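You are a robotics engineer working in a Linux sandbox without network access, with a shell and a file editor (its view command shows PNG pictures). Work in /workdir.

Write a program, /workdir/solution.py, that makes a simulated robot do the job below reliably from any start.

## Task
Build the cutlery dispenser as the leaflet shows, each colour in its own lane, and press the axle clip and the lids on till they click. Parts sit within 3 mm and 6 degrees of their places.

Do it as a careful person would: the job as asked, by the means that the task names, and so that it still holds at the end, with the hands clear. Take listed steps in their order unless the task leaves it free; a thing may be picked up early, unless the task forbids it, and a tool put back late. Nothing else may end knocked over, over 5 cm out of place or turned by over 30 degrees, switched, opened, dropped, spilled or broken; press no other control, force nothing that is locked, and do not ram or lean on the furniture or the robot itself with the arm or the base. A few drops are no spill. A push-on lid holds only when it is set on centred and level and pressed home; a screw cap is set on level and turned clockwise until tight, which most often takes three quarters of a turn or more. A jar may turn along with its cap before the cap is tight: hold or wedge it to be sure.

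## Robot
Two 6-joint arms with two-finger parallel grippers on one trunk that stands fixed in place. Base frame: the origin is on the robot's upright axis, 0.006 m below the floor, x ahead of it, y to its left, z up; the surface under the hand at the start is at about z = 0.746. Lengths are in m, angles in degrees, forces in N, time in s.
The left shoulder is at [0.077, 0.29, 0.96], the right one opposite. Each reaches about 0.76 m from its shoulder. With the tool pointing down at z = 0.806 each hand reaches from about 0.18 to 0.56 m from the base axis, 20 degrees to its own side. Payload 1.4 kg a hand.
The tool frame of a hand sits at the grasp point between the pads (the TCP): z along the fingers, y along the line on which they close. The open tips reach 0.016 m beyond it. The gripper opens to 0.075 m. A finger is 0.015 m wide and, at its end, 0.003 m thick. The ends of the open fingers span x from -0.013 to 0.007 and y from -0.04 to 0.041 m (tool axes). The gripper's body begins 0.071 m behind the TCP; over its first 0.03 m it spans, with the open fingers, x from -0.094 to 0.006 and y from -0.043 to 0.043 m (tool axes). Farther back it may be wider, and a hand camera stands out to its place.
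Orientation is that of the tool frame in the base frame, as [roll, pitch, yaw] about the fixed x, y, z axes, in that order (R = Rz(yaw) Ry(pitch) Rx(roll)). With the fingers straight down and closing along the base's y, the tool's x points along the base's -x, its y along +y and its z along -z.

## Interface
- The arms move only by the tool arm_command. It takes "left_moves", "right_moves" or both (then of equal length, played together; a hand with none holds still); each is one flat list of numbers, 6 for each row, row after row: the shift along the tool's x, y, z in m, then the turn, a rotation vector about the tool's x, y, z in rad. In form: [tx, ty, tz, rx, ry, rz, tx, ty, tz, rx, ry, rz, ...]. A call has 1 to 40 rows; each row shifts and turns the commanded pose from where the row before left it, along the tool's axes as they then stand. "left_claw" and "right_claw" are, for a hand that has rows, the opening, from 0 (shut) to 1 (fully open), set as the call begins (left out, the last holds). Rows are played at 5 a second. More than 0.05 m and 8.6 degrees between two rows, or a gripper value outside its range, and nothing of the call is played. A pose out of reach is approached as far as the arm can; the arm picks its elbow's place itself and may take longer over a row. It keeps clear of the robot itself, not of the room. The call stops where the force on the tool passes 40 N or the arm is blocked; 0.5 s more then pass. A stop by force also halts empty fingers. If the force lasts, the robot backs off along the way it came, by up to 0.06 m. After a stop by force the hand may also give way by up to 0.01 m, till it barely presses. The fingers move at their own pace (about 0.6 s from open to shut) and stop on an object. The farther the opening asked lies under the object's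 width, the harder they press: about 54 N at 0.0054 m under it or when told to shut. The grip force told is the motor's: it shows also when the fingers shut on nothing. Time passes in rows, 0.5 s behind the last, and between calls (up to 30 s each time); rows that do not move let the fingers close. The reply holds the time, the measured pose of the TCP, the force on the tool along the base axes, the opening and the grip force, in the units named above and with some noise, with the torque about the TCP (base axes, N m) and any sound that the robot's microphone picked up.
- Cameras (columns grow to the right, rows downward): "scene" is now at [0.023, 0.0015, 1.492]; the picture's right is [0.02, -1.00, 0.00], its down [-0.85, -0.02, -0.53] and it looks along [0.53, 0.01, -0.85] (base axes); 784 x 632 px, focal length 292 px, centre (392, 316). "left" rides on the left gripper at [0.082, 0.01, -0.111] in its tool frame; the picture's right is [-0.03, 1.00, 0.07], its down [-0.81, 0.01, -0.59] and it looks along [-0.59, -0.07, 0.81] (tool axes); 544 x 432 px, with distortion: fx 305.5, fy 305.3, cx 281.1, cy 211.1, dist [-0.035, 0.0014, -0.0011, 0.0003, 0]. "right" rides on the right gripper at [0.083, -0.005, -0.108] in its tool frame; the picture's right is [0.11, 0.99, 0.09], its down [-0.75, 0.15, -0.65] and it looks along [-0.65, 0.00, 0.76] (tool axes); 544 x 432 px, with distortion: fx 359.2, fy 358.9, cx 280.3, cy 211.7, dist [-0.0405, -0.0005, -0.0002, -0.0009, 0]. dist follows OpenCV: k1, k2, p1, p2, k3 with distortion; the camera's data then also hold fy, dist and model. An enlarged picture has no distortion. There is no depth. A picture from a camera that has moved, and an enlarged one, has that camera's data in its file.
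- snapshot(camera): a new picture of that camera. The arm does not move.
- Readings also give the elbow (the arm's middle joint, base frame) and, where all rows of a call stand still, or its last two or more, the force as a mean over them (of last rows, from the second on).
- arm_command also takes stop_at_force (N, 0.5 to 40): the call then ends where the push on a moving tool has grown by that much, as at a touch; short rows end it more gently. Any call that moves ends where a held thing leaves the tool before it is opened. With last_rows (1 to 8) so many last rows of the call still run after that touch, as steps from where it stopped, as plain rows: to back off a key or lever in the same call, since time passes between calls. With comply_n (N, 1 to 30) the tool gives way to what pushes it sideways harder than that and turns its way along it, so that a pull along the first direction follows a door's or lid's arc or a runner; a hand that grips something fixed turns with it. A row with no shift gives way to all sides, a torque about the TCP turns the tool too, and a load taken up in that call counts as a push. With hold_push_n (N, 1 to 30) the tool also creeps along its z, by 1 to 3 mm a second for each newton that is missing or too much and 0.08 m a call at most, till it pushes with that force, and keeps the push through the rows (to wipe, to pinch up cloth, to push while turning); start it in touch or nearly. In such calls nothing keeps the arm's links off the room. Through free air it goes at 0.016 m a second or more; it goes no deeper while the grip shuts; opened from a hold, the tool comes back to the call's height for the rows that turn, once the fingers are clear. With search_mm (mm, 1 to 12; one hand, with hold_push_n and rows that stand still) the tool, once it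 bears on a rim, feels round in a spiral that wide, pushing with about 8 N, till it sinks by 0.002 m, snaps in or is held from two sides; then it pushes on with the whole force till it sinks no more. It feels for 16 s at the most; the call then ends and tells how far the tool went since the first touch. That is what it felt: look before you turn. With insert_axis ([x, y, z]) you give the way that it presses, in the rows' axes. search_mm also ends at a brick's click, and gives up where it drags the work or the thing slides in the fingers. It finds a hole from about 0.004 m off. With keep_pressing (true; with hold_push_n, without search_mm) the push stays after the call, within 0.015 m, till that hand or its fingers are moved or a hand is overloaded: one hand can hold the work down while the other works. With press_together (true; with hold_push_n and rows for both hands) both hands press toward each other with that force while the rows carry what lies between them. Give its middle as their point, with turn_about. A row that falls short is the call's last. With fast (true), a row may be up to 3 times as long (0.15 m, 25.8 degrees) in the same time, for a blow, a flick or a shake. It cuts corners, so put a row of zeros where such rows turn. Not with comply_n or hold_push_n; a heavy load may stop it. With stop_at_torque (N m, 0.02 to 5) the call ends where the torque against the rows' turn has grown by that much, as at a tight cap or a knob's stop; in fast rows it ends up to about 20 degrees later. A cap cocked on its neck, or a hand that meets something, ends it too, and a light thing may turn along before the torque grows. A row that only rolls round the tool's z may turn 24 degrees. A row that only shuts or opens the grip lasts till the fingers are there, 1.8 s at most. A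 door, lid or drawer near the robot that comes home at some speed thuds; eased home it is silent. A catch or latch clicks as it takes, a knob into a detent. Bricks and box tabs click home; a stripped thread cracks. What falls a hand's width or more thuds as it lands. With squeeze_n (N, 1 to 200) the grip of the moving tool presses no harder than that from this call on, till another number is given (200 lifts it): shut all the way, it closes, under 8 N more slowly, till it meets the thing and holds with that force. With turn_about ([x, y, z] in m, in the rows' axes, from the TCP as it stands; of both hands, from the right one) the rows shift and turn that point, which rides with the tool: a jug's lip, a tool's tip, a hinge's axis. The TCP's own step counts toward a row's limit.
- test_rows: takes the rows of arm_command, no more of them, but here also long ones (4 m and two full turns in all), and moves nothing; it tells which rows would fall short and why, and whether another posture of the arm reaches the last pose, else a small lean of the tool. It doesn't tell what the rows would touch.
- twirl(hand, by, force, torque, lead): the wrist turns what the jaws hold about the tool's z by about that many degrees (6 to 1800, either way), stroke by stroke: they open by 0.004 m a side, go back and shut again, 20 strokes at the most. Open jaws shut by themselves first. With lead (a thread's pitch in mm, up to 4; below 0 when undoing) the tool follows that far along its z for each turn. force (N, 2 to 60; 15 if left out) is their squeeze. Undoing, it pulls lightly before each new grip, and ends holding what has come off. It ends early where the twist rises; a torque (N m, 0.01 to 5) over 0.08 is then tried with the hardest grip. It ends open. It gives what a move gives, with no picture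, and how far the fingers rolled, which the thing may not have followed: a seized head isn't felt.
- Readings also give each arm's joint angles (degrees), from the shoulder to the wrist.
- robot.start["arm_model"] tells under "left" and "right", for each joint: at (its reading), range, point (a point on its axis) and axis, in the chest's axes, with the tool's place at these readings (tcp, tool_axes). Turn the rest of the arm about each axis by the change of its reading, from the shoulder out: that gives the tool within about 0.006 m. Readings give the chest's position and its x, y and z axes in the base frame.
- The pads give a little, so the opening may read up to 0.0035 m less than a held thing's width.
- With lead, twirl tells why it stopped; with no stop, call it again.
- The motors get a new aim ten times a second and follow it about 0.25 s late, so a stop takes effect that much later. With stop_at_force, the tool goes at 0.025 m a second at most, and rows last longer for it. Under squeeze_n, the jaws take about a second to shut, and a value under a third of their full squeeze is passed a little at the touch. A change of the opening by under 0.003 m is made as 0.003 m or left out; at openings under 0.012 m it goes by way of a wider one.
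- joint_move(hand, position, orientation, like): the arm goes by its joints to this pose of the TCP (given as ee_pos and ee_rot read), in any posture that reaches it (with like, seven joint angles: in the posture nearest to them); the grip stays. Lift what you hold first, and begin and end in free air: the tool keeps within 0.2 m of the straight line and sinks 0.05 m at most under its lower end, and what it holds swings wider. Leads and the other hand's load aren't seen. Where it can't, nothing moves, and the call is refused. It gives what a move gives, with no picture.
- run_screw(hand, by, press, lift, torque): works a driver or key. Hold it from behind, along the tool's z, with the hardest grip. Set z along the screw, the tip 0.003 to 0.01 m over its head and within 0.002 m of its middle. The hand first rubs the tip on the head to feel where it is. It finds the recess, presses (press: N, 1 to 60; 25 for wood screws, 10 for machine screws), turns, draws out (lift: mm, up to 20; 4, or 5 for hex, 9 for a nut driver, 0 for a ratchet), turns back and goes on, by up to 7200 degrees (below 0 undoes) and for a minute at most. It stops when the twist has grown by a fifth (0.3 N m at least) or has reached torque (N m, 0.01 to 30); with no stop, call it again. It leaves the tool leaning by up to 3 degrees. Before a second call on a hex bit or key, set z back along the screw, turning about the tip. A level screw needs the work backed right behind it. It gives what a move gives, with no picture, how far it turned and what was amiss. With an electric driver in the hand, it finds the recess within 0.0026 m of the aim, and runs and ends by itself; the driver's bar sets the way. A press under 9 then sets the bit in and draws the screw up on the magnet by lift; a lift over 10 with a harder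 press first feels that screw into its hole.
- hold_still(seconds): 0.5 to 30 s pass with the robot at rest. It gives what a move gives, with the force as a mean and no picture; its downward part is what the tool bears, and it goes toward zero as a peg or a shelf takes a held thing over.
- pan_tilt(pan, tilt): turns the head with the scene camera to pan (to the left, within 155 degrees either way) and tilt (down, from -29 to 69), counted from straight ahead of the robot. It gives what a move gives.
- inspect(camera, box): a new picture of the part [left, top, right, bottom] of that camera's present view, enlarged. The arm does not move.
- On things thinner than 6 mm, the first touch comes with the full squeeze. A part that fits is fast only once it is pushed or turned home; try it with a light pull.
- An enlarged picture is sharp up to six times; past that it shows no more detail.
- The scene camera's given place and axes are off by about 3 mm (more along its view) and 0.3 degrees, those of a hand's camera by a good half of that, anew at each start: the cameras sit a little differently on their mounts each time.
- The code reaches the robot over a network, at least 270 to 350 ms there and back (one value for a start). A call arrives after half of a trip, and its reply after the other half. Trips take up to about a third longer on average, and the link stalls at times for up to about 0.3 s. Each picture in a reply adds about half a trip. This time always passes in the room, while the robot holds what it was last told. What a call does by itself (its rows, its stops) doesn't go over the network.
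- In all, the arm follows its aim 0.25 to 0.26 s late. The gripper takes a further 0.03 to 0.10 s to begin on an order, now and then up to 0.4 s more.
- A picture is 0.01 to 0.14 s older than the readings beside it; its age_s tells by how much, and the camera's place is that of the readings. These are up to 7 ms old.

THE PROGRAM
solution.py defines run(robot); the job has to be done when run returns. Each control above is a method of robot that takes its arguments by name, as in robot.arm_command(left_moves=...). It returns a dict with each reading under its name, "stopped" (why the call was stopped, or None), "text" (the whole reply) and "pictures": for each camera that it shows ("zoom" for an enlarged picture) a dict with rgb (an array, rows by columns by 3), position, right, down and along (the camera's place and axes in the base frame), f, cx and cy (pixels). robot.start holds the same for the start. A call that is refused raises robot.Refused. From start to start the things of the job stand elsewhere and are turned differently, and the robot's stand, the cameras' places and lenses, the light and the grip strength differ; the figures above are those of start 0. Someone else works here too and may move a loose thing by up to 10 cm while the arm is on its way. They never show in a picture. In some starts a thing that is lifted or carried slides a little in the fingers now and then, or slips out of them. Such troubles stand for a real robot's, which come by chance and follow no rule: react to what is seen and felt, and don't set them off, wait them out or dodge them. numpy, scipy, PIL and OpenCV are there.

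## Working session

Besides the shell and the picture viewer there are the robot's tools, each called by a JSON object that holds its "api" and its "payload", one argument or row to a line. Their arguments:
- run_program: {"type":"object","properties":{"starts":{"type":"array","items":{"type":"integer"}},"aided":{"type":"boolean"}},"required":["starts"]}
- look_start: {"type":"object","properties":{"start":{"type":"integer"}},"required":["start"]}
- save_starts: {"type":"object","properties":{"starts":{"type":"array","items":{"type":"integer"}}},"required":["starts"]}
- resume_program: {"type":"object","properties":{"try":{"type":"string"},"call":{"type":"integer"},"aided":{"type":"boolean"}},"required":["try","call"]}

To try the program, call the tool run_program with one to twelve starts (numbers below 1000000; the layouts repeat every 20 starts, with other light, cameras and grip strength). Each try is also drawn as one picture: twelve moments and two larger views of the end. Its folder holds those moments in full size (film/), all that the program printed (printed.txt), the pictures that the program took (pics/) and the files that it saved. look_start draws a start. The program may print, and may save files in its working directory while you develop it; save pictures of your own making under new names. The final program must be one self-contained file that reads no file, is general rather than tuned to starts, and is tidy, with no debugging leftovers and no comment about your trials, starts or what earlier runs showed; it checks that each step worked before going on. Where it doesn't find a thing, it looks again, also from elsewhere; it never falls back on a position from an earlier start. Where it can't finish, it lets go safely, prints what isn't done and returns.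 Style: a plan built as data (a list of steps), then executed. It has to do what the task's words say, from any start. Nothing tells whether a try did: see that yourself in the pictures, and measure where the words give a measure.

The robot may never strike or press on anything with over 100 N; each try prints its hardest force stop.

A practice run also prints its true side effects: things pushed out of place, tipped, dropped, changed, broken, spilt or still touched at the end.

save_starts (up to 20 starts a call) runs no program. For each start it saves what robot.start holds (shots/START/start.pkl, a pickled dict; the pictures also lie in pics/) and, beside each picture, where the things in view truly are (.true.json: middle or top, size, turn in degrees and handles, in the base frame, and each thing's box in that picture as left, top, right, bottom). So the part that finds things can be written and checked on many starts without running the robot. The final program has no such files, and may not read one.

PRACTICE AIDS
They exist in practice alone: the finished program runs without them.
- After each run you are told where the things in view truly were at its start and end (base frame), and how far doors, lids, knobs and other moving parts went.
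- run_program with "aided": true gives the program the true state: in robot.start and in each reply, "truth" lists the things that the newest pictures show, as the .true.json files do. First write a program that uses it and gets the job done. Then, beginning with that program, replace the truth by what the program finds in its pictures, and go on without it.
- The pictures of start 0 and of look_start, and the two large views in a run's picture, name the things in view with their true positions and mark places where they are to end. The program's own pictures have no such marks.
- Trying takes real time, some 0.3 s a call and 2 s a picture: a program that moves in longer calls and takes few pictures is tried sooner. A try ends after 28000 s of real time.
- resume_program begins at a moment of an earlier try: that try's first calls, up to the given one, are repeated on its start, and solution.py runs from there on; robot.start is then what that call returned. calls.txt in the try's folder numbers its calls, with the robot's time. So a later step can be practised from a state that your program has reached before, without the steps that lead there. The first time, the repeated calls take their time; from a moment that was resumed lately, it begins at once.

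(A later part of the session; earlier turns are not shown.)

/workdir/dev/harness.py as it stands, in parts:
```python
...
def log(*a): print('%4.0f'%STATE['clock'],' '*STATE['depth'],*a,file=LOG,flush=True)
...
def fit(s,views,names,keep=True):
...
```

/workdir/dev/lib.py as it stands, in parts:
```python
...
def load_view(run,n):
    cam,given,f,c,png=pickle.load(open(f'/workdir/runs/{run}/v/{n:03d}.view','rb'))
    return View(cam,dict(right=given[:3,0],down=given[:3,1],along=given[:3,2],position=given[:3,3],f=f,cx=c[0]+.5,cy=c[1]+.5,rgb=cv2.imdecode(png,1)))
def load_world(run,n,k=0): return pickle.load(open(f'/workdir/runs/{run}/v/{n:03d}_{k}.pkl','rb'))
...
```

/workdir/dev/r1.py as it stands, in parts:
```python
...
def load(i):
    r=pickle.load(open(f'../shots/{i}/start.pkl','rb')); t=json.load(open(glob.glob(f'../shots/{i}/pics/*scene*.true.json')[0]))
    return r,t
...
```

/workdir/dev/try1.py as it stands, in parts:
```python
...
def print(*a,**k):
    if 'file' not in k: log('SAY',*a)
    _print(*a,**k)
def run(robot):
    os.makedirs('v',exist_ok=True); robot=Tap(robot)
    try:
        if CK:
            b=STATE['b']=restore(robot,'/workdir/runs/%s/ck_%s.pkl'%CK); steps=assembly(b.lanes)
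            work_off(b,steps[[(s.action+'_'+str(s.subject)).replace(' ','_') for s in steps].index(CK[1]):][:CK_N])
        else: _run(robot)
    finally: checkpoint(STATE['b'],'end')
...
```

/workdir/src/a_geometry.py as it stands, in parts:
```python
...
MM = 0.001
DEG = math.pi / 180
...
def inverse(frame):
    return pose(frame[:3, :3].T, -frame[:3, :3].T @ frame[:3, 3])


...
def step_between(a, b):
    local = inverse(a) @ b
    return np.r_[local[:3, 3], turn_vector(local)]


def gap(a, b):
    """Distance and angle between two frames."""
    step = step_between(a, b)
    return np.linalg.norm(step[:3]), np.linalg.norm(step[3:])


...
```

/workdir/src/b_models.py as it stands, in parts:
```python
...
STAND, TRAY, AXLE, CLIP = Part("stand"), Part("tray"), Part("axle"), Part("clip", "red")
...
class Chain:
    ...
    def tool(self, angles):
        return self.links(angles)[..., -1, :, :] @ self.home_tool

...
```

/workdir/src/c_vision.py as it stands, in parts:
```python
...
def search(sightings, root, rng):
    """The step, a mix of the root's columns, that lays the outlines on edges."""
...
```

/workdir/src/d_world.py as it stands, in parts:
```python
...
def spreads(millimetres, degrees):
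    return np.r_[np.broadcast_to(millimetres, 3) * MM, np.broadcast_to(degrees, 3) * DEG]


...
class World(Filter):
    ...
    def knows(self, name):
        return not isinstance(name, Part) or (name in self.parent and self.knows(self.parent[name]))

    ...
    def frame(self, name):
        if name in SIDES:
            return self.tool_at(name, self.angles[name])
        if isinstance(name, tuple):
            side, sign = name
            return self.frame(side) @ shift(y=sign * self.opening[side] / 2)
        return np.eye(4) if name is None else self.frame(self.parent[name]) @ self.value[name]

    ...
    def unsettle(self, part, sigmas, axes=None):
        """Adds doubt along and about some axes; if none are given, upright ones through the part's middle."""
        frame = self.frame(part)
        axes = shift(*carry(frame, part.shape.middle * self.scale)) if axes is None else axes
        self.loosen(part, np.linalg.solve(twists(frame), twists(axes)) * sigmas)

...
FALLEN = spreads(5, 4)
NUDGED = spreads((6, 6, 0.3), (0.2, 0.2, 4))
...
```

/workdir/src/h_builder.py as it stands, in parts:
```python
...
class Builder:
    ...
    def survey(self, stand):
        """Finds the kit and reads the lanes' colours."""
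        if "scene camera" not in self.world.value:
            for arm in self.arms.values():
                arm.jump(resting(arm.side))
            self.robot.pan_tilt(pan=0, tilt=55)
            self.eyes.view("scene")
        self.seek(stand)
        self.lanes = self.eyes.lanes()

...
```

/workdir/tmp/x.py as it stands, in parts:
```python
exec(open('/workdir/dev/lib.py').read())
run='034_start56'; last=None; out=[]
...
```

```bash
cd /workdir && E=1 ./lg 037_start98 603 623 | cut -c1-150 | sed 's/ sd .*//' | tail -16; echo; ./lg 037_start83 800 905 | cut -c1-125 | grep -v -E " push |stand 0\.[78]" | sed 's/ sd .*//' | head -70
```

```text
 612 mv l 14 err [0.1 0.1 0.4 -0.4 -0.3 0] F [2 0 0] 
 612 fit #125 stand 0.80 (r0.83/470 l0.79/368) d6.7 a0.6, green lev 0.83, orange le 0.79
 612 fit #125 clip 0.77 (r0.84/52 l0.71/18) d1.0 a0.4
 612 fit #125 clip 0.77 (r0.85/52 l0.68/18) d0.8 a1.0
 612 watch [-7.7 1.4 13.8 -1.9 1.8 0.3]
 615 mv r 2 err [0.2 -1.1 1.3 -0.7 0.1 0.1] F [5 7 1] [-1.9 5.9 13.4 -0.3 0.3 0.3]
 615 fit #127 stand 0.80 (r0.82/426 l0.80/363) d2.5 a0.3, green lev 0.84, axle 0.60
 615 fit #127 clip 0.80 (r0.85/52 l0.78/13) d0.4 a0.2
 615 fit #127 clip 0.78 (r0.85/53 l0.70/16) d0.6 a0.8
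 615 watch [-0.8 9.1 14.5 0.1 -0.3 0.7]
 619 mv r 2 err [0 0.8 2.1 -1.8 -0.1 0] F [-2 -1 -1] [1.1 1.5 35.6 -0.9 -1.6 -0.1]
 620 mv r 2 err [0 -1.9 1.8 -0.4 0 0.2] F [0 -1 0] [0.6 0 8.8 -2.5 -0.4 0]
 622 mv r 2 err [0 -0.7 3.5 -1.6 0 0.3] F [2 3 1] [3 3.5 28.2 -1.3 -1.4 -0.1]
 622 SAY snap on the clip: the right arm is not where it was sent
 622 recover
 623 fingers (0, 200) 0.0055 58.6

 800 mv l 5 F [-7 5 -2] 
 800 fit #180 orange ma 0.62 (s0.84/95 r0.79/82 l0.40/177) d2.6 a0.8
 800 fit #180 orange ma 0.62 (s0.68/105 r0.70/80 l0.57/177) d4.0 a2.2
 800 found orange magazine [-1.2 0.9 -0.6 0.1 0.6 0.2]
 800 SEATED orange magazine True [-1.2 0.9 -0.6 0.1 0.6 0.2] 
 800 CHECKPOINT put_in_green magazine call 427
 800 put_in green magazine
 800 fetch green magazine
 800 take_stock
 810 mv l 25 F [2 2 0] 
 816 mv r 18 F [-1 3 -2] 
 816 grasp green magazine left 0.4 grip([0 0 84] z[0.77 0 -0.64] c0.8)
 822 mv l 17 F [2 1 2] 
 822 fit #184 green mag 0.77 (l0.78/193) d1.3 a0.1
 824 mv l 2 F [1 1 2] 
 824 fit #185 green mag 0.74 (l0.74/177) d0.2 a0.1
 827 mv l 4 F [0 0 2] 
 827 fit #186 green mag 0.81 (l0.76/127) d0.4 a0.1
 829 mv l 2 F [-1 1 2] 
 829 settled 0.89
 829 close_on left green magazine grip([0 0 84] z[0.77 0 -0.64] c0.8)
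 831 fingers (0, 200) 0.0473 53.8
 831 lift left
 833 mv l 1 T0 F [0 0 -5] [-57.8 304.6 -50.4 -0.5 1 -7.4]
 834 mv l 3 T0 F [0 -1 -4] [-55.5 304.9 -35 -0.4 0.7 -7.4]
 836 mv l 3 T0 F [1 1 -4] [-53.5 305.4 -14.5 -0.4 0.5 -7.4]
 836 insert left green magazine
 845 mv l 33 F [-6 5 -5] [-7.1 4.4 58.4 0.6 1.7 0.1]
 845 post_lookout left green magazine 0.0000
 845 fit #187 green mag 0.63 (s0.63/157 l0.63/62) d7.3 a1.8
 845 fit #187 green mag 0.78 (s0.79/177 l0.82/59) d7.4 a0.4
 845 watch [-5.3 2 60.1 1.2 2.2 -0.1]
 849 mv l 7 F [6 -4 -1] [-1.6 2.4 26.7 0.3 0.5 0]
 849 fit #189 green mag 0.78 (s0.83/150 l0.76/59) d1.5 a0.4
 849 fit #189 green mag 0.83 (s0.83/152 l0.88/59) d2.0 a0.9
 849 watch [-0.4 3.1 25.4 0.3 0.3 0.1]
 852 mv l 2 F [5 -3 -2] [-2.2 2.4 25 -0.1 0.4 0.2]
 854 mv l 2 F [4 -2 -2] [-2 1 25.4 -0.3 0.4 0.1]
 855 mv l 2 F [3 -1 -4] [-2.1 0.7 25.5 -0.4 0.4 0.1]
 857 mv l 2 F [6 -4 -2] [0.8 -1.6 30.1 -0.9 -0.3 -0.1]
 859 mv l 2 F [0 1 -1] [-0.6 -0.2 27.9 -0.5 0 -0.2]
 859 settled 0.71
 859 fit #191 green mag 0.80 (s0.82/146 l0.80/59) d1.0 a0.2
 859 fit #191 green mag 0.85 (s0.83/146 l0.88/58) d2.2 a0.3
 859 watch [0.5 -0.7 28.7 -0.6 -0.2 -0.1]
 862 mv l 2 T0 F [-2 0 -1] [1.7 0.1 24.2 -0.4 -0.3 0.1]
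 863 mv l 2 T0 F [-5 2 0] [3.2 -0.6 24 -0.5 -0.5 0]
 863 slide_in left green magazine 0.0000 [0 0 0]
 865 mv l 2 T0 F [-1 1 1] [2.9 -0.5 23.6 -0.4 -0.4 -0.1]
 867 mv l 2 T1 F [-4 2 2] [3 -0.7 23.2 -0.5 -0.4 0]
 868 mv l 2 T3 F [-3 1 2] [1.9 -0.4 22.5 -0.4 -0.2 0]
 870 mv l 2 T2 F [-4 2 2] [2.1 -1 22.6 -0.5 -0.2 0]
 872 mv l 2 T4 F [-3 0 3] [0.7 1.6 21.5 -0.1 0 0.1]
 873 mv l 2 T4 F [-5 4 4] [0.1 -1.4 21.6 -0.4 0.1 -0.2]
 873 fit #193 green mag 0.70 (s0.78/141 l0.70/78) d4.2 a1.6
 873 fit #193 green mag 0.84 (s0.84/140 l0.87/78) d5.3 a2.1
 873 watch [4.3 -0.8 24.4 -0.6 -1.9 0.1]
 873 back_out left green magazine
 877 mv l 4 T0 F [-7 4 -3] [-4 0.4 28.3 0.1 1.1 0.1]
 877 fit #195 green mag 0.56 (s0.80/162 l0.33/79) d3.6 a0.3
 877 fit #195 green mag 0.84 (s0.82/163 l0.88/58) d3.7 a0.6
 877 watch [-4.1 -1.6 27.1 0.1 2 -0.1]
 880 mv l 2 F [8 -5 -1] [-3.6 -0.1 23.5 0 0.6 -0.1]
 880 fit #197 green mag 0.84 (s0.83/157 l0.88/58) d1.2 a0.1
 880 fit #197 green mag 0.84 (s0.83/157 l0.88/58) d1.3 a0.2
 880 watch [-3.7 1.2 24.1 0.1 0.6 0]
 883 mv l 2 F [5 -3 -2] [-1.6 1.7 25.7 0.1 0 0.3]
 884 mv l 2 F [7 -4 -2] [-1.1 0.4 26 -0.2 -0.1 0.3]
 886 mv l 2 F [6 -4 -2] [-1.1 -0.7 27.1 -0.4 -0.1 0.1]
 886 settled 0.55
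```

```bash
cd /workdir && ./lg 037_start83 886 1060 | cut -c1-125 | grep -v -E " push |fit #" | sed 's/ sd .*//' | grep -E "watch|T[04] |SAY|back" | sed 's/mv l . //' | awk '{printf "%s | ", $0} NR%3==0{print ""}'; echo; E=1 ./lg 037_start83 1016 1024 | cut -c1-140; ./vw 037_start83 2 500 191 192 193 194
```

```text
 886 watch [-0.5 -1.1 26.4 -0.4 -0.1 0.1] |  889 T0 F [0 0 -1] [-1.7 -1.7 22.8 -0.5 0.1 -0.2] |  891 T0 F [-6 3 -1] [-2.2 -0.1 20.8 0.3 0.2 0.1] | 
 892 T0 F [-8 3 1] [-2.3 0.1 20.3 0.4 0.2 0.1] |  900 watch [-2.3 -1.1 20.3 0.5 0.1 -0.1] |  900 back_out left green magazine | 
 904 T0 F [0 1 -5] [-6.3 -5.8 34 -0.6 0.9 -0.8] |  904 watch [-6.2 -8 34.1 -0.7 0.8 -1] |  908 watch [-1.3 -0.3 26.4 0 0.5 0] | 
 919 watch [1.4 -1.9 29.7 -0.4 -0.3 -0.1] |  930 watch [1.5 -0.3 30 -0.2 -0.4 -0.1] |  933 T0 F [-4 2 -1] [5.6 0.8 24.6 0.1 -0.9 0.4] | 
 935 T0 F [-6 3 0] [5.3 0.8 24.5 0.1 -0.8 0.3] |  936 T0 F [-6 2 0] [4.9 0.6 24.1 0.1 -0.7 0.2] |  943 T4 F [-1 0 5] [3.5 1.8 23.4 0.4 -0.2 0.3] | 
 945 T4 F [-6 4 4] [1.3 -0.2 22.2 0.2 0.2 0.1] |  945 watch [6.2 -0.2 26.4 0.1 -2.1 0.4] |  945 back_out left green magazine | 
 948 T0 F [-8 5 -3] [1.7 -3.8 32.1 -0.1 0.1 -0.2] |  948 watch [2.4 -6.5 31.8 -0.2 0 -0.5] |  951 watch [-0.3 -1.8 30.1 0.1 -0.2 -0.1] | 
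 962 watch [3.1 -0.9 28.6 0.2 -0.8 0.1] |  974 watch [0.6 0.2 29.4 0.4 -0.4 0.1] |  986 T0 F [-3 1 2] [0.6 0.2 28.6 0.4 -0.4 0.1] | 
 988 T0 F [-2 1 3] [7.8 -2.3 26.8 0 -1.4 0.1] |  990 T0 F [0 0 2] [7.5 -1.8 26.5 0.1 -1.4 0.1] |  994 T0 F [-5 2 2] [0.9 -0.1 22.4 0.5 0 0] | 
1003 watch [9.6 -1.4 24.6 0.1 -4.6 -0.2] | 1003 back_out left green magazine | 1006 T0 F [-6 2 -2] [0.1 0.8 34.8 0.1 0.4 0.3] | 
1006 SAY put in the green magazine: the green magazine does not go in | 1010 T0 F [7 -3 -1] [-34.2 9 57.2 1 3.4 0.4] | 1014 watch [-10.9 -1.5 34.4 1 2 -0.5] | 
1017 watch [-6.6 -1.6 23.8 0.2 1 -0.5] | 1024 SAY put in the green magazine: the left arm is not where it was sent | 1027 T0 F [7 -3 -1] [-30.3 11.7 57.5 1.6 1.7 1.1] | 
1031 watch [-3.9 -2.9 45.6 0.6 0.4 0] | 1035 watch [3.4 -0.4 37.1 -0.3 -1.2 0.1] | 1046 watch [8.7 -1.7 35.5 -0.4 -1.9 0.1] | 
1052 SAY put in the green magazine: the left arm is not where it was sent | 1056 T0 F [8 -3 -2] [-31.5 12 52 1.5 2.6 0.9] | 1058 watch [-10.7 -1.6 28 0.5 2.1 -0.4] | 

1017 mv l 3 err [-0.3 0 -0.4 -0.9 0.4 -0.2] F [8 -4 -1] [-9.1 -0.1 21.2 0.2 1.7 -0.3]
1017 fit #225 stand 0.84 (s0.84/467) d0.1 a0.0, orange ma 0.57, blue maga 0.59
1017 fit #225 green mag 0.80 (s0.79/180 l0.78/157) d3.9 a0.8
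1017 fit #225 green mag 0.81 (s0.81/181 l0.79/156) d4.1 a0.9
1017 watch [-6.6 -1.6 23.8 0.2 1 -0.5] sd [1.1 0.3 1.3 0.1 0.2 0.1]
1020 mv l 2 err [0 -0.2 -0.1 -0.9 0.7 -0.1] F [2 -3 -3] [-6.7 -1.6 23.8 0.1 1 -0.4]
1022 mv l 2 err [0 -0.2 -0.1 -0.7 0.8 -0.1] F [7 -5 -1] [-5.7 -1.6 23.9 0.1 0.8 -0.3]
1024 mv l 2 err [0 -0.2 0 -0.8 0.7 -0.2] F [4 -2 -2] [-5.7 -1.5 24.1 0.1 0.8 -0.2]
1024 SAY put in the green magazine: the left arm is not where it was sent
1024 recover
```

View /workdir/tmp/m.jpg

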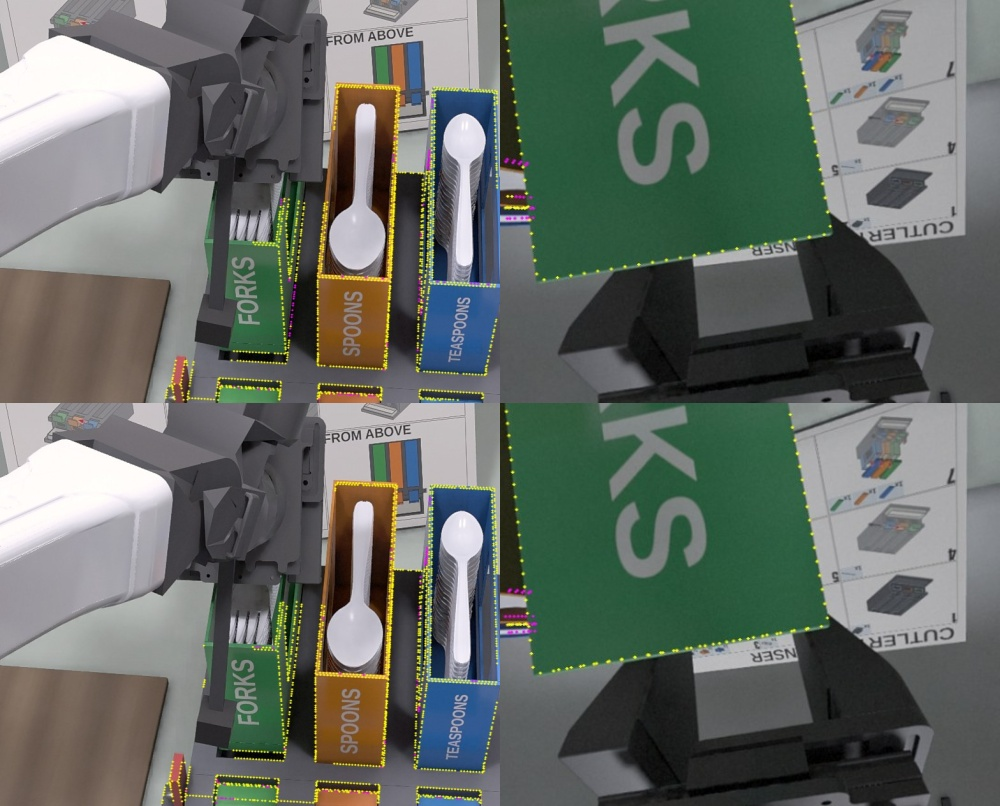

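```bash
cd /workdir && cat > dev/mg.py <<'EOF'
# mg.py kind PREFIX... : tries per insertion and stall poses
import sys,glob,re,os
kind=sys.argv[1]
for d in sorted(sum([glob.glob('/workdir/runs/%s*'%a) for a in sys.argv[2:]],[])):
    T=open(d+'/log.txt').read(); out=[]
    for sec in T.split('CHECKPOINT ')[1:]:
        if kind not in sec.split('\n')[0]: continue
        L=sec.split('\n'); s=''; n=0; ins=False
        for i,l in enumerate(L):
            if 'post_lookout' in l and ' mv ' not in L[i+1]: s+='NOLOOK '
            if 'slide_in' in l: ins=True; n=0
            elif ins and re.search(r' mv . \d+ T',l): n+=1
            elif ins and ' watch ' in l:
                v=[float(x) for x in re.findall(r'\[([^]]*)\]',l)[0].split()]; ins=False
                s+=('%d '%n if v[2]<6 else '%d(%.1f %.1f %.0f|%.1f %.1f %.1f) '%(n,*v))
            elif ins and 'let_go' in l: ins=False; s+='%d '%n
        out.append(s.strip()[:150])
    print(os.path.basename(d)[9:],' ; '.join(out))
EOF
python3 dev/mg.py magazine 033 034 037
```

```text
41 3 ; NOLOOK 7 ; 3
45 4 ; 4 ; 4
46 2 ; 3 ; 4
47 6(14.0 3.2 15|0.6 -2.9 1.7) 6(5.6 3.4 17|0.6 -1.2 1.3) 4 ; NOLOOK 3 ; NOLOOK 6(7.1 1.6 17|0.3 -1.1 0.6) 2
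49 4 ; NOLOOK 4 ; NOLOOK 2
51 2 ; 2 ; 3
56 
57 6(0.6 1.7 19|0.1 0.1 0.1) 5 ; 4 ; 6(6.3 -1.0 23|0.5 -0.8 0.6) 6(4.1 -4.1 23|-0.9 -0.2 0.4) 5
56 4 ; NOLOOK 3 ; NOLOOK 6(-1.2 -5.6 20|0.5 0.2 -0.5) NOLOOK 6(-0.5 -0.5 18|0.1 0.3 0.2) 6 1
60 2 ; 4 ; 4
62 4 ; 3 ; 3
64 3 ; NOLOOK 5 ; NOLOOK 3
70 3 ; NOLOOK 2 ; NOLOOK 3
73 6(0.5 0.1 18|-0.0 -0.0 -0.1) 3 ; 2 ; 3
74 4 ; 2 ; NOLOOK 3
75 2 ; 6(4.4 -1.1 18|0.7 -2.1 -0.1) 3 ; 3
80 3 ; NOLOOK 3 ; 4
81 3 ; NOLOOK 6 ; 4
83 3 ; 10 ; NOLOOK 6(4.3 -0.8 24|-0.6 -1.9 0.1) 6(-2.3 -1.1 20|0.5 0.1 -0.1) 6(6.2 -0.2 26|0.1 -2.1 0.4) 9(9.6 -1.4 25|0.1 -4.6 -0.2) NOLOOK NOLOOK NOLOOK 7(-5.3 
88 6 ; NOLOOK 2 ; NOLOOK 6(2.7 -1.8 20|0.5 -0.1 0.1) 8
92 3 ; 4 ; 5
96 
98 
99 4 ; NOLOOK 6(8.6 -0.2 15|-0.2 -1.8 0.2) 9 6(4.6 -1.1 20|-0.1 -1.3 0.0) 11(8.4 -1.4 18|0.0 -4.3 0.1) 3 ; NOLOOK 3
```

```bash
cd /workdir && ./lg 037_start99 875 990 | cut -c1-125 | grep -v -E " push |fit #[0-9]* orange" | sed 's/ sd .*//; s/, [a-z].*//; s/mv l . //' | awk '{printf "%s | ", $0} NR%3==0{print ""}'; echo; cat > dev/sp.py <<'EOF'
# stand pose at each checkpoint
exec(open('/workdir/dev/lib.py').read())
for d in sorted(sum([glob.glob('/workdir/runs/%s*'%a) for a in sys.argv[1:]],[])):
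    P=None; out=[]
    for n in re.findall(r'CHECKPOINT (.*) call',open(d+'/log.txt').read()):
        w=pickle.load(open(d+'/ck_%s.pkl'%n.replace(' ','_'),'rb')).world
        if not w.knows(STAND): continue
        F=inverse(w.frame('scene camera'))@w.frame(STAND)
        if P is not None:
            s=step_between(P,F)
            if np.hypot(*s[:2])>.002: out.append('%s(%.0f %.0f %.1f)'%(last[-12:],s[0]/MM,s[1]/MM,s[5]/DEG))
        P=F; last=n
    print(os.path.basename(d)[9:],*out)
EOF
sed -i '2a import glob,re,os' dev/sp.py; python3 dev/sp.py 033 034 037
```

```text
 879 mv l 31 F [1 0 0] [-2.5 2.2 62.4 0.4 0.6 -0.2] |  879 post_lookout left orange magazine 0.0000 |  879 fit #191 stand 0.80 (s0.82/473) d0.1 a0.0 | 
 879 watch [-4 2.2 62.9 0 1.1 -0.1] |  884 F [0 0 0] [-0.5 1.2 29.1 -0.1 0.4 0.2] |  884 fit #193 stand 0.68 (s0.78/491 l0.53/32) d0.0 a0.0 | 
 884 fit #193 stand 0.69 (s0.78/491 l0.54/32) d0.0 a0.0 |  884 fit #193 stand 0.69 (s0.79/491 l0.55/31) d0.2 a0.2 |  884 watch [-0.3 1.6 28.8 -0.1 0.3 0.3] | 
 887 F [0 1 0] [-1.5 0.4 26.5 -0.3 0.5 0] |  889 F [-1 1 -1] [-2.1 0.6 21.5 -0.1 0.9 0] |  891 F [4 -3 -2] [-1 -1.1 23.5 -0.5 0.6 -0.3] | 
 892 F [4 -2 -2] [-1.1 -0.5 23.5 -0.4 0.6 -0.1] |  894 F [6 -3 -1] [2.3 0.4 29.1 -0.4 -0.4 0.2] |  896 F [-1 0 -1] [-3 0.9 21.7 -0.2 0.7 0] | 
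 896 settled 3.66 |  896 fit #195 stand 0.73 (s0.78/493 l0.72/38) d0.1 a0.0 |  896 watch [-2.5 1.4 21.7 -0.2 0.6 0.1] | 
 899 F [5 -3 -2] [2.4 -0.2 26.4 -0.6 -0.5 0.1] |  901 F [2 -1 -3] [-3.5 0.5 24.3 -0.4 0.6 0] |  903 F [2 -2 -2] [-2 -0.8 25.4 -0.6 0.3 -0.4] | 
 904 F [3 -1 -3] [-0.7 -0.5 25.8 -0.4 0.1 -0.5] |  906 F [2 0 -3] [-0.7 -0.1 25.9 -0.4 0.1 -0.2] |  906 settled 0.78 | 
 906 fit #197 stand 0.70 (s0.79/483 l0.50/35) d0.1 a0.0 |  906 watch [-1.9 -0.1 24.6 -0.3 0.4 -0.2] |  909 F [3 -2 -3] [1.4 0.1 26.8 -0.3 -0.3 0] | 
 911 F [3 -1 -3] [0.3 0.4 26.2 -0.4 -0.1 0.2] |  911 settled 0.59 |  912 T0 F [-1 2 -1] [2.9 -1.3 24.7 -0.7 -0.4 0.2] | 
 914 T0 F [-3 2 -1] [1.1 -0.4 19.6 -0.3 0.3 -0.1] |  914 slide_in left orange magazine 0.0000 [0 0 0] |  916 T0 F [-4 4 0] [1.1 -0.4 19.3 -0.3 0.3 -0.1] | 
 918 T1 F [-5 3 2] [1 -0.3 18.9 -0.2 0.3 -0.2] |  919 T2 F [-2 2 3] [0.4 -0.6 18.5 -0.2 0.4 -0.2] |  921 T1 F [-5 3 1] [7.1 -0.7 17.3 -0.2 -0.7 0.2] | 
 922 T3 F [-1 0 4] [6.4 1.3 16.7 0.1 -0.6 0.2] |  924 T4 F [-2 2 2] [2 -2.2 14.4 -0.3 0.3 -0.1] |  924 fit #199 stand 0.63 (s0.78/477 l0.42/47) d0.1 a0.0 | 
 924 fit #199 stand 0.63 (s0.78/488 l0.16/48) d0.0 a0.0 |  924 fit #199 stand 0.62 (s0.77/488 l0.17/48) d0.2 a0.1 |  924 watch [8.6 -0.2 14.9 -0.2 -1.8 0.2] | 
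 928 T0 F [-1 1 1] [9.3 -0.2 15.9 -0.3 -1.9 0.3] |  929 T1 F [-2 0 1] [9 -0.2 15.7 -0.3 -1.9 0.3] |  931 T3 F [-1 1 2] [8.6 -0.4 15.4 -0.3 -1.8 0.2] | 
 933 T2 F [-2 2 2] [8.6 -0.7 15.5 -0.4 -1.8 0.3] |  934 T4 F [1 0 3] [4.8 1.6 12.9 0 -1 0.4] |  936 T0 F [-4 2 1] [4.8 -0.6 13.4 -0.3 -1 0.2] | 
 938 T1 F [-3 1 2] [4.3 -0.5 12.9 -0.2 -0.9 0.2] |  939 T3 F [-2 2 1] [3.8 -0.3 12.4 -0.2 -0.8 0.2] |  941 T2 F [-4 4 1] [3.8 -0.5 12.5 -0.2 -0.7 0.2] | 
 943 T4 F [-1 0 4] [3.4 1.2 12 0 -0.7 0.3] |  944 T4 F [-3 4 4] [0.1 -1.6 9.8 -0.3 0 0.1] |  944 fit #201 stand 0.73 (s0.78/454 l0.80/53) d0.0 a0.0 | 
 944 watch [8.9 -0.8 13.7 -0.2 -6.7 0.3] |  944 back_out left orange magazine |  949 T0 F [-8 4 -4] [-6.8 -3.2 24.9 -0.1 1.5 -0.6] | 
 949 fit #203 stand 0.77 (s0.79/529 l0.79/55) d0.1 a0.0 |  949 watch [-7.1 -3.5 24.3 -0.1 1 -0.7] |  952 F [-4 0 -1] [2.9 -2 28 -0.3 -0.5 -0.1] | 
 952 fit #205 stand 0.72 (s0.79/564 l0.62/49) d0.0 a0.0 |  952 watch [2.3 -2.4 27.6 -0.4 -0.1 -0.1] |  955 F [-2 2 -2] [1.6 -1.1 27.3 -0.2 0 0.1] | 
 957 F [-8 4 -4] [-3.8 0.6 25.1 0.1 1 0.4] |  958 F [-6 3 -3] [0.4 -0.6 26.8 -0.1 0.2 0.2] |  960 F [-2 1 -2] [0 -1.1 26.8 -0.2 0.3 0] | 
 960 settled 0.80 |  960 fit #207 stand 0.78 (s0.79/566 l0.80/50) d0.0 a0.0 |  960 watch [0.7 -1.1 26.5 -0.2 -0.1 0] | 
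 963 F [2 -2 -1] [0.4 -1.1 26.8 -0.2 -0.1 0] |  965 F [1 -1 -1] [0.4 -1.1 26.8 -0.2 -0.1 0] |  967 F [-4 3 -3] [-2.9 0 25 0.1 0.6 0] | 
 968 F [-4 2 -2] [-2.2 0 25.3 0.1 0.4 -0.1] |  970 F [-2 1 -2] [1.1 -1.1 26.6 -0.1 -0.1 -0.1] |  972 F [-6 3 -4] [-1.9 -0.3 25.4 0.1 0.4 -0.1] | 
 972 settled 1.41 |  972 fit #209 stand 0.75 (s0.79/570 l0.74/50) d0.0 a0.0 |  972 watch [-2.1 -0.1 25.3 0 0.4 -0.2] | 
 976 F [-5 2 -2] [1.1 -1.9 27.1 -0.4 0 0.2] |  977 F [2 -1 0] [-1.5 -1.1 25.1 -0.2 0.4 0.1] |  979 F [1 -1 -1] [0.1 -1.4 24.7 -0.2 0.2 0.1] | 
 980 F [6 -3 -2] [0.1 -0.9 26.9 -0.1 0 -0.1] |  980 settled 0.89 |  982 T0 F [-4 2 -1] [-2.3 -0.5 23.9 0 0.6 -0.2] | 
 984 T0 F [-2 2 -2] [0 -1.2 20.2 0 0.5 -0.2] |  984 slide_in left orange magazine 0.0000 [-1 -1 0] |  986 T0 F [-2 0 0] [0.2 -1.3 19.7 -0.1 0.5 0] | 
 987 T1 F [-4 3 -2] [-2 0.3 5.1 0.4 1.7 0.1] |  989 T0 F [-1 1 1] [-0.8 -0.4 2.4 0.3 1.5 0.1] |  990 T0 F [-8 5 0] [-0.6 -0.5 2.1 0.3 1.5 0.1] | 

41
45
46
47 thread_axle(-0 13 -2.1)
49 thread_axle(0 4 -0.6)
51
56
57
56 snap_on_clip(-3 -1 -0.1)
60 thread_axle(0 11 -1.1)
62 put_in_tray(2 -0 0.1)
64
70
73
74
75
80
81 put_in_tray(-2 0 0.0) nge magazine(-2 2 -0.7) een magazine(2 -3 0.8)
83 thread_axle(0 3 -0.5)
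88
92
96 snap_on_clip(-3 -2 -0.0)
98
99 thread_axle(-4 50 -10.0)
```

```bash
cd /workdir && python3 dev/mg.py lid 033 034 037 | grep -E "\(|NOL" | cut -c1-170;  python3 dev/mg.py lever 033 034 037 | grep -E "\(|NOL"| cut -c1-170; ./lg 037_start99 450 614 | cut -c1-125 | grep -v -E " push |fit #[0-9]* axle" | sed 's/ sd .*//; s/, [a-z].*//; s/mv r . //; s/(.*)//' | awk '{printf "%s | ", $0} NR%3==0{print ""}'
```

```text
57 0 ; 0 ; 6(2.2 1.4 10|-0.6 -0.1 0.5) 1
56 0 ; 6(-1.2 -2.6 10|1.2 0.6 0.1) 1 ; 2
74 0 ; 6(1.9 0.1 12|-0.7 -1.8 -1.0) 6(0.6 -0.4 7|-0.7 1.0 -0.3) 10(1.7 -0.5 6|-0.1 1.1 -0.1) 6 ; 1
56 6(0.0 0.5 17|0.2 -0.3 0.0) 3 ; 2 ; 2
64 1 ; 2 ; 8(0.8 1.1 18|-0.7 -0.9 0.4) 2
70 6 0(-0.8 0.4 14|-0.3 -17.5 -0.3) 1 ; 2 ; 1
80 1 0(-0.4 0.5 10|-0.4 -12.4 -0.0) 1 0 ; 2 ; 2
96 2 ; 6(1.5 0.3 20|-0.4 0.4 0.2) ; 2
 453 mv l 22 F [-2 5 0]  |  453 fit #112 stand 0.82  d0.1 a0.0 |  453 watch [-0.4 -250 27.2 -0.8 0.3 0] | 
 458 F [0 -1 1] [0.1 -234.9 1.2 -0.1 -0.1 -0.2] |  458 fit #115 stand 0.84  d0.5 a0.0 |  458 watch [0.4 -234.7 1 0.1 -0.1 -0.2] | 
 462 F [-2 0 1] [-1.3 -234.8 -1.3 0.1 0 -0.2] |  463 F [0 0 0] [1.3 -233.3 -2.5 0.6 -0.5 -0.1] |  465 F [-1 0 0] [1.3 -233.3 -2.4 0.6 -0.5 0] | 
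 466 F [-3 0 0] [-2.2 -233.4 -3.6 0.6 0.4 0.1] |  468 F [2 -1 -2] [-1.1 -233.5 -1.4 0.5 0.1 0.1] |  470 F [0 0 -3] [-1.2 -233.5 -1.6 0.5 0.1 0.1] | 
 470 settled 1.75 |  470 fit #117 stand 0.83  d1.8 a0.2 |  470 watch [-2 -233.9 -3.3 0.8 0.4 0.1] | 
 473 F [3 0 -2] [2.5 -233.7 -2.7 0.8 -0.7 0.1] |  475 F [4 0 -2] [0.9 -233.7 -3 0.8 -0.3 0.1] |  476 F [3 -1 -2] [0.7 -233.8 -3 0.8 -0.2 0.1] | 
 478 F [3 0 -2] [0.1 -234.1 -2.9 0.7 -0.2 0.4] |  480 F [1 -1 -2] [0.3 -234.1 -3 0.7 -0.2 0.4] |  481 F [2 -1 -2] [1.1 -235.2 -2.5 0.2 -0.3 0] | 
 481 settled 2.12 |  481 fit #119 stand 0.83  d0.6 a0.1 |  481 watch [0.8 -235.2 -3.1 0.3 -0.2 -0.1] | 
 484 F [2 0 -2] [-1 -234.7 2.1 -0.1 0 -0.4] |  486 F [-4 1 1] [-2.2 -233.4 -4.2 -0.1 0.5 0.1] |  488 F [2 0 -2] [0.7 -232.6 -1 0.1 -0.2 0.1] | 
 490 F [4 -1 -3] [1.2 -232.5 -0.5 0.2 -0.4 0.1] |  491 F [0 -1 -2] [-2.1 -232.7 0.1 0.1 0.3 0.1] |  493 F [3 0 -2] [0.1 -233.5 0.6 -0.2 -0.2 -0.3] | 
 493 settled 1.14 |  494 T0 F [3 0 -2] [1.8 -228.8 0.8 -0.3 -0.4 -0.1] |  496 T0 F [1 -4 -3] [-0.1 -228.1 0.6 -0.3 -0.1 -0.4] | 
 496 slide_in right axle 0.1286 [0 0 0] |  498 T0 F [2 -4 -1] [0.3 -227.5 0.8 -0.3 -0.1 -0.5] |  500 T1 F [2 -6 -1] [0.1 -226.4 0.7 -0.3 0 -0.5] | 
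 501 T2 F [3 -4 -2] [-0.7 -221 1.5 -0.3 0.1 -0.1] |  501 fit #121 stand 0.59  d3.4 a0.4 |  501 fit #121 stand 0.60  d0.4 a0.1 | 
 501 fit #121 stand 0.84  d4.9 a1.1 |  501 watch [5.4 -228.3 1 -0.5 0.1 0.7] |  504 T3 F [1 -7 -1] [0.9 -227.5 1.2 -0.5 1.2 -0.4] | 
 504 fit #123 stand 0.78  d0.2 a0.1 |  504 watch [1.1 -228.2 1.2 -0.6 1.4 -0.4] |  508 T5 F [2 -4 -3] [-0.8 -210.7 0.9 0.9 1.8 1.2] | 
 508 fit #126 stand 0.31  d0.0 a0.0 |  508 fit #126 stand 0.32  d0.0 a0.0 |  508 fit #126 stand 0.81  d19.0 a3.4 | 
 508 watch [21.4 -228.8 0.4 1 1.9 4.6] |  513 T5 F [2 -7 0] [0 -224.2 4 -0.1 0 -0.2] |  513 fit #129 stand 0.73  d2.8 a0.3 | 
 513 watch [2.1 -227.1 3.6 0.1 0.1 0.1] |  516 T0 F [-1 -3 1] [-0.2 -228.2 1.3 -0.7 0.7 -0.5] |  518 T1 F [-2 -4 2] [0 -227.2 1.7 -0.6 0.6 -0.5] | 
 520 T2 F [-2 -6 1] [-1.5 -224.1 0.8 -0.6 0.8 -0.5] |  520 fit #131 stand 0.65  d1.3 a0.2 |  520 fit #131 stand 0.66  d0.3 a0.0 | 
 520 fit #131 stand 0.82  d3.3 a0.8 |  520 watch [4.2 -228.2 0.8 0 0.6 0.3] |  523 T3 F [-1 -5 2] [1.8 -226 2.1 -1.2 0.8 -0.4] | 
 523 fit #133 stand 0.81  d1.7 a0.3 |  523 watch [3 -227.8 0.5 -0.4 0.9 -0.1] |  526 T5 F [-2 -3 0] [0.2 -211.5 -0.1 1 1.4 1.4] | 
 526 fit #135 stand 0.43  d1.3 a0.2 |  526 fit #135 stand 0.43  d0.0 a0.0 |  526 fit #135 stand 0.82  d16.9 a3.8 | 
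 526 watch [24.4 -228.4 -0.8 1.2 1.5 5] |  530 T5 F [3 -6 0] [-0.4 -226.2 1.6 -0.1 0.2 -0.4] |  530 fit #137 stand 0.80  d2.7 a0.2 | 
 530 watch [0.1 -228.2 0 0 0.5 -0.4] |  530 back_out right axle |  534 T0 F [3 0 -2] [2.6 -241.3 -1.3 0.8 -0.1 0.2] | 
 534 fit #139 stand 0.81  d1.5 a0.2 |  534 watch [3 -239.9 -2.6 1.2 -0.2 0.3] |  537 F [2 -1 -3] [0.5 -234.8 -0.4 0.4 0 -0.3] | 
 537 fit #141 stand 0.81  d0.5 a0.1 |  537 watch [0.5 -235 -0.5 0.3 0.1 -0.3] |  540 F [0 -1 -2] [0.5 -233.7 0.3 0 -0.1 0] | 
 542 F [1 0 -3] [0.7 -233.7 1.1 0 -0.2 0] |  544 F [-3 -1 0] [-0.7 -233.9 -0.7 -0.1 0.2 0] |  544 settled 0.67 | 
 544 fit #143 stand 0.81  d1.4 a0.1 |  544 watch [-0.2 -233.2 0 0.1 0 0] |  547 T0 F [-2 -1 0] [0.2 -227.5 0.5 -0.1 -0.5 -0.2] | 
 548 T0 F [-3 -2 -1] [-0.3 -225.7 0.5 -0.2 -0.5 0] |  548 slide_in right axle 0.1286 [0 0 -1] |  550 T0 F [-3 -1 1] [-1.3 -220.7 1.4 -0.5 -0.7 -0.3] | 
 552 T0 F [-2 -2 0] [0 -211.9 0.1 -0.1 -1.5 0.1] |  554 T0 F [-4 -1 0] [-1.5 -193.4 -0.5 0.1 0.1 -0.3] |  556 T0 F [-3 -1 0] [0.1 -170 -0.9 0.2 -0.2 0] | 
 559 T0 F [-4 -1 0] [-0.9 -148.3 -0.1 0 -0.1 -0.1] |  561 T0 F [-5 -2 0] [-0.3 -124.7 -0.1 -0.1 0 0] |  561 let_go right stand | 
 563 fingers  0.0179 0.0 |  565 F [1 0 -2]  |  565 grasp axle right 1.0 grip | 
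 577 mv l 31 F [-2 -2 -2]  |  580 F [3 0 0]  |  580 fit #145 stand 0.83  d1.4 a0.2 | 
 583 F [0 1 2]  |  583 fit #146 stand 0.83  d2.1 a0.2 |  586 F [0 0 2]  | 
 588 F [-1 0 1]  |  590 F [-1 -1 2]  |  590 settled 0.29 | 
 590 close_on right axle grip |  591 fingers  0.0168 51.0 |  591 slide_in right axle -0.0030 | 
 593 T0 F [-3 0 0] [-0.9 -104.6 -1.3 0.1 0.6 0] |  596 T0 F [-3 0 1] [-0.4 -81.2 -1.2 -0.2 0.2 0] |  598 T0 F [-3 -1 0] [-0.2 -59.1 -1 -0.1 0.2 -0.1] | 
 601 T0 F [-4 -2 1] [-0.2 -37.7 -1 0 0.1 -0.1] |  603 T0 F [-5 -2 0] [0.4 -14.1 -0.7 -0.1 -0.1 -0.1] |  606 T0 F [-5 -4 2] [0 1.5 -0.7 -0.1 0.1 -0.2] | 
 607 T0 F [-5 -3 2] [0 1.5 -0.7 -0.1 0.1 -0.2] |  609 T1 F [-3 -4 0] [0.1 1.8 -0.5 0 0.1 -0.2] |  609 let_go right stand | 
 611 T0 F [-5 -4 1] [-0.2 1.6 -0.7 -0.1 0.2 -0.2] |  612 fingers  0.0297 0.1 |  612 check right axle | 
 614 F [0 1 -3]  |  614 fit #148 stand 0.80  d0.7 a0.1 |  614 found axle [-0.3 0.2 -0.4 0.3 0.3 0.1] | 
 614 SEATED axle True [-0.3 0.2 -0.4 0.3 0.3 0.1]  |  614 CHECKPOINT snap_on_clip call 337 |  614 snap_on clip | 
 614 fit #151 stand 0.80  d0.1 a0.0 |  614 fetch clip |  614 take_stock | 
```

```bash
cd /workdir && cat > dev/as.py <<'EOF'
# as.py PREFIX... : axle stalls (thrust:y)
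import sys,glob,re,os
for d in sorted(sum([glob.glob('/workdir/runs/%s*'%a) for a in sys.argv[1:]],[])):
    T=open(d+'/log.txt').read(); s=''
    for sec in T.split('CHECKPOINT ')[1:]:
        if not sec.startswith('thread'): continue
        p=None
        for l in sec.split('\n'):
            m=re.search(r' mv . \d+ T(\d+)',l); v=re.findall(r'\[([^]]*)\]',l)
            if 'slide_in' in l: s+=' |'
            if m and len(v)>2:
                y=float(v[-1].split()[1])
                if int(m[1])>0 and y<-3 and p is not None: s+=' %.0f>%s>%.0f'%(-p,m[1],-y)
                p=y
            elif ' watch ' in l: p=float(v[0].split()[1])
    if '>' in s: print(os.path.basename(d)[:3],os.path.basename(d)[9:],s[:230])
EOF
python3 dev/as.py 030 031 032 033 034 037
```

```text
030 46  | 239>1>238 238>2>238 238>4>212 211>1>212 212>2>211 211>4>197 194>1>194 194>2>194 194>4>193 193>5>193 193>5>192 | 235>1>235 235>2>234 234>4>234 234>5>234 234>5>233 | 237>1>236 236>2>236 236>4>235 235>5>235 235>5>235 | 238>1>239 2
030 47  | 212>1>206 130>1>130 130>2>130 130>3>129 129>4>130 130>4>117Traceback (most recent call last):
  File "/workdir/dev/as.py", line 4, in <module>
    T=open(d+'/log.txt').read(); s=''
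      ~~~~^^^^^^^^^^^^^^
FileNotFoundError: [Errno 2] No such file or directory: '/workdir/runs/031_start41/log.txt'
```

```bash
cd /workdir && python3 dev/as.py 032 033 034 037
```

```text
Traceback (most recent call last):
  File "/workdir/dev/as.py", line 4, in <module>
    T=open(d+'/log.txt').read(); s=''
      ~~~~^^^^^^^^^^^^^^
FileNotFoundError: [Errno 2] No such file or directory: '/workdir/runs/032_start41/log.txt'
```

```bash
cd /workdir && python3 dev/as.py 033 034 037
```

```text
034 64  | 210>1>195 |
037 88  | 214>1>202 |
037 99  | 228>1>226 226>2>221 228>3>228 228>5>211 229>5>224 228>1>227 227>2>224 228>3>226 228>5>212 228>5>226 | |
```

```bash
cd /workdir && cat > tmp/j3.py <<'EOF'
exec(open('/workdir/dev/lib.py').read())
import glob
R=[]
for d in sorted(glob.glob('runs/03[347]*')):
    w=pickle.load(open(d+'/ck_end.pkl','rb')).world; lo=[]
    for side,free,q0,a0,P,aim,q,b0,c0 in pickle.load(open(d+'/moves.pkl','rb')):
        if len(P)==2 and free:
            c=w.chain[side]; R.append((q[2]/DEG,gap(c.tool(P[-1]),c.tool(q))[0]/MM,*np.abs(P[-1]-q0)[1:4]/DEG,*((P[-1]-q)*np.sign(P[-1]-q0))[1:4]/DEG))
        if not free: lo.append(q[2]/DEG)
    print(d[-2:],int(min(lo)),end='; ')
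R=np.array(R); print()
for a in range(10,130,10):
    m=(R[:,0]>=a)&(R[:,0]<a+10)
    if m.any(): print(a,m.sum(),'tip rms %.1f'%np.sqrt((R[m,1]**2).mean()),'step',R[m,2:5].mean(0).round(2),'short',R[m,5:].mean(0).round(2))
EOF
python3 tmp/j3.py
```

```text
41 54; 45 52; 46 47; 47 42; 49 48; 51 56; 56 63; 57 55; 56 39; 60 30; 62 35; 64 48; 70 43; 73 41; 74 59; 75 44; 80 46; 81 50; 83 26; 88 49; 92 57; 96 29; 98 17; 99 39; 
20 7 tip rms 9.2 step [1.13 1.48 1.89] short [-0.17  0.1   0.18]
30 70 tip rms 5.5 step [0.53 0.56 0.99] short [0.14 0.08 0.5 ]
40 265 tip rms 3.0 step [0.21 0.04 0.29] short [ 0.01  0.   -0.02]
50 297 tip rms 2.5 step [0.17 0.06 0.32] short [ 0.02 -0.    0.03]
60 442 tip rms 2.3 step [0.16 0.03 0.28] short [ 0.04  0.01 -0.01]
70 448 tip rms 2.0 step [0.19 0.04 0.29] short [ 0.03 -0.01  0.  ]
80 150 tip rms 2.0 step [0.32 0.1  0.54] short [ 0.03 -0.01 -0.05]
90 197 tip rms 1.6 step [0.3  0.12 0.39] short [ 0.03 -0.   -0.02]
100 189 tip rms 2.3 step [0.44 0.19 0.54] short [ 0.04  0.02 -0.02]
110 164 tip rms 1.6 step [0.67 0.23 0.77] short [ 0.05 -0.01 -0.07]
120 131 tip rms 2.1 step [0.9  0.2  1.02] short [ 0.14 -0.    0.08]
```

```bash
cd /workdir && ./lg 037_start81 545 595 | cut -c1-125 | grep -E "clip|SAY"| head -14;  ./lg 037_start83 525 555 | cut -c1-125 | grep -E "clip|SAY"| head
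```

```text
 546 grasp clip right 1.8 grip([2 0 28] z[0.77 0 -0.64] c1.2)
 552 fit #126 clip 0.54 (r0.51/56) d4.8 a0.8
 554 fit #127 clip 0.33 (r0.36/63) d0.0 a0.0
 554 SAY snap on the clip: the clip is not where it was
 557 snap_on clip
 557 fetch clip
 562 fit #134 clip 0.81 (s0.79/69) d7.1 a9.6
 562 grasp clip right 2.2 grip([2 0 28] z[0.77 0 -0.64] c1.2)
 571 fit #135 clip 0.48 (r0.45/65) d0.0 a0.0
 571 SAY snap on the clip: the clip is not where it was
 574 snap_on clip
 574 fetch clip
 578 grasp clip right 3.8 grip([2 0 28] z[0.82 0 -0.57] c1.4)
 588 fit #143 clip 0.83 (r0.83/62) d4.9 a1.6
 527 grasp clip right 0.8 grip([2 0 28] z[0.82 0 -0.57] c1.4)
 534 fit #127 clip 0.43 (r0.42/43) d0.0 a0.0
 534 SAY snap on the clip: the clip is not where it was
 534 snap_on clip
 534 fetch clip
 540 grasp clip right 2.0 grip([2 0 28] z[0.82 0 -0.57] c1.4)
 552 fit #135 clip 0.86 (r0.86/47) d5.8 a0.9
 555 fit #136 clip 0.87 (r0.87/58) d0.9 a0.3
```

```bash
cd /workdir && sed -n '/^def search/,/^def /p' src/c_vision.py | head -50; cat > tmp/t.py <<'EOF'
exec(open('/workdir/dev/lib.py').read())
import copy
for run,n in (('037_start81',126),('037_start81',135),('037_start83',127)):
    _,w0=load_world(run,n,1); v=load_view(run,n)
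    for sig in (spreads(0,0),NUDGED,spreads((4,4,2),(1,1,8)),FALLEN):
        o=[]
        for s in range(5):
            w=copy.deepcopy(w0); w.rng=np.random.default_rng(s); w.unsettle(CLIP,sig); a=inverse(w.frame('right'))@w.frame(CLIP)
            o.append('%.2f'%w.fit([v],[CLIP])[CLIP])
        print(run,n,*o,(step_between(a,inverse(w.frame('right'))@w.frame(CLIP))/spreads(1,1)).round(1))
EOF
python3 tmp/t.py
```

```text
def search(sightings, root, rng):
    """The step, a mix of the root's columns, that lays the outlines on edges."""
    misses, motions = [], []
    for _, group in itertools.groupby(sightings, lambda sighting: sighting.outline.view):
        group = list(group)
        some, miss = misfit([sighting.outline for sighting in group])
        motion = np.vstack([sighting.outline.motion @ (sighting.rates @ root) for sighting in group])
        misses.append(miss)
        motions.append(motion[some].reshape(2 * len(some), -1))
    motion = np.vstack(motions)
    variances, axes = np.linalg.eigh(2 * motion.T @ motion / len(motion))
    axes, sizes = axes.T[variances > 0.5], np.sqrt(variances[variances > 0.5])
    if not len(sizes):
        return np.zeros(len(root))
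    motions = [(axes @ motion.T).astype(np.float32) for motion in motions]

    def cost(guesses, slack):
        each = [miss(guesses.astype(np.float32) @ motion, slack) for miss, motion in zip(misses, motions)]
        return np.hstack(each).mean(1) + 0.004 * (guesses ** 2).sum(1)

    count = int(np.clip(120 * sizes.max(), 300, 3000))
    guesses = np.vstack([np.zeros(len(sizes)), rng.normal(size=(count, len(sizes))) * rng.uniform(0.4, 1.4, (count, 1))])
    stride = max(0.3 * sizes.max(), 2.0)
    while True:
        best = guesses[np.argsort(cost(guesses, 2.5 + 1.5 * stride))[:30]]
        if stride < 0.6:
            return root @ (best[0] @ axes)
        noise = rng.normal(size=(450, len(sizes))) * np.minimum(stride / sizes, 0.6) * rng.uniform(0.2, 1, (450, 1))
        guesses = np.vstack([best, np.repeat(best, 15, axis=0) + noise])
        stride *= 0.75


def at_height(view, eye, pixels, heights):
037_start81 126 0.53 0.54 0.53 0.53 0.53 [-1.6  4.4 -0.6  0.3  0.3 -0.7]
037_start81 126 0.54 0.54 0.54 0.54 0.54 [-2.2  4.5 -0.6  0.4  0.2 -0.6]
037_start81 126 0.56 0.56 0.56 0.56 0.56 [-2.6  4.9 -0.7  1.1 -0.2 -0.3]
037_start81 126 0.82 0.82 0.82 0.81 0.82 [-2.6 10.2 -0.2  8.6 -0.7  2.9]
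037_start81 135 0.47 0.48 0.48 0.48 0.47 [0. 0. 0. 0. 0. 0.]
037_start81 135 0.37 0.47 0.42 0.33 0.50 [-0.7  5.  -0.7  0.2 -0.1  0.2]
037_start81 135 0.50 0.51 0.51 0.53 0.50 [ 0.9  9.1 -0.7  2.9 -1.   7.8]
037_start81 135 0.81 0.73 0.82 0.82 0.83 [-3.7 10.1  0.4  7.5  0.1  3. ]
037_start83 127 0.44 0.44 0.44 0.43 0.43 [0. 0. 0. 0. 0. 0.]
037_start83 127 0.47 0.45 0.48 0.48 0.47 [0. 0. 0. 0. 0. 0.]
037_start83 127 0.62 0.62 0.58 0.57 0.58 [-4.1  3.2 -2.   1.3  0.3 -1.8]
037_start83 127 0.88 0.88 0.88 0.88 0.88 [-1.9  6.9  2.4  7.8  3.6 -2.5]
```

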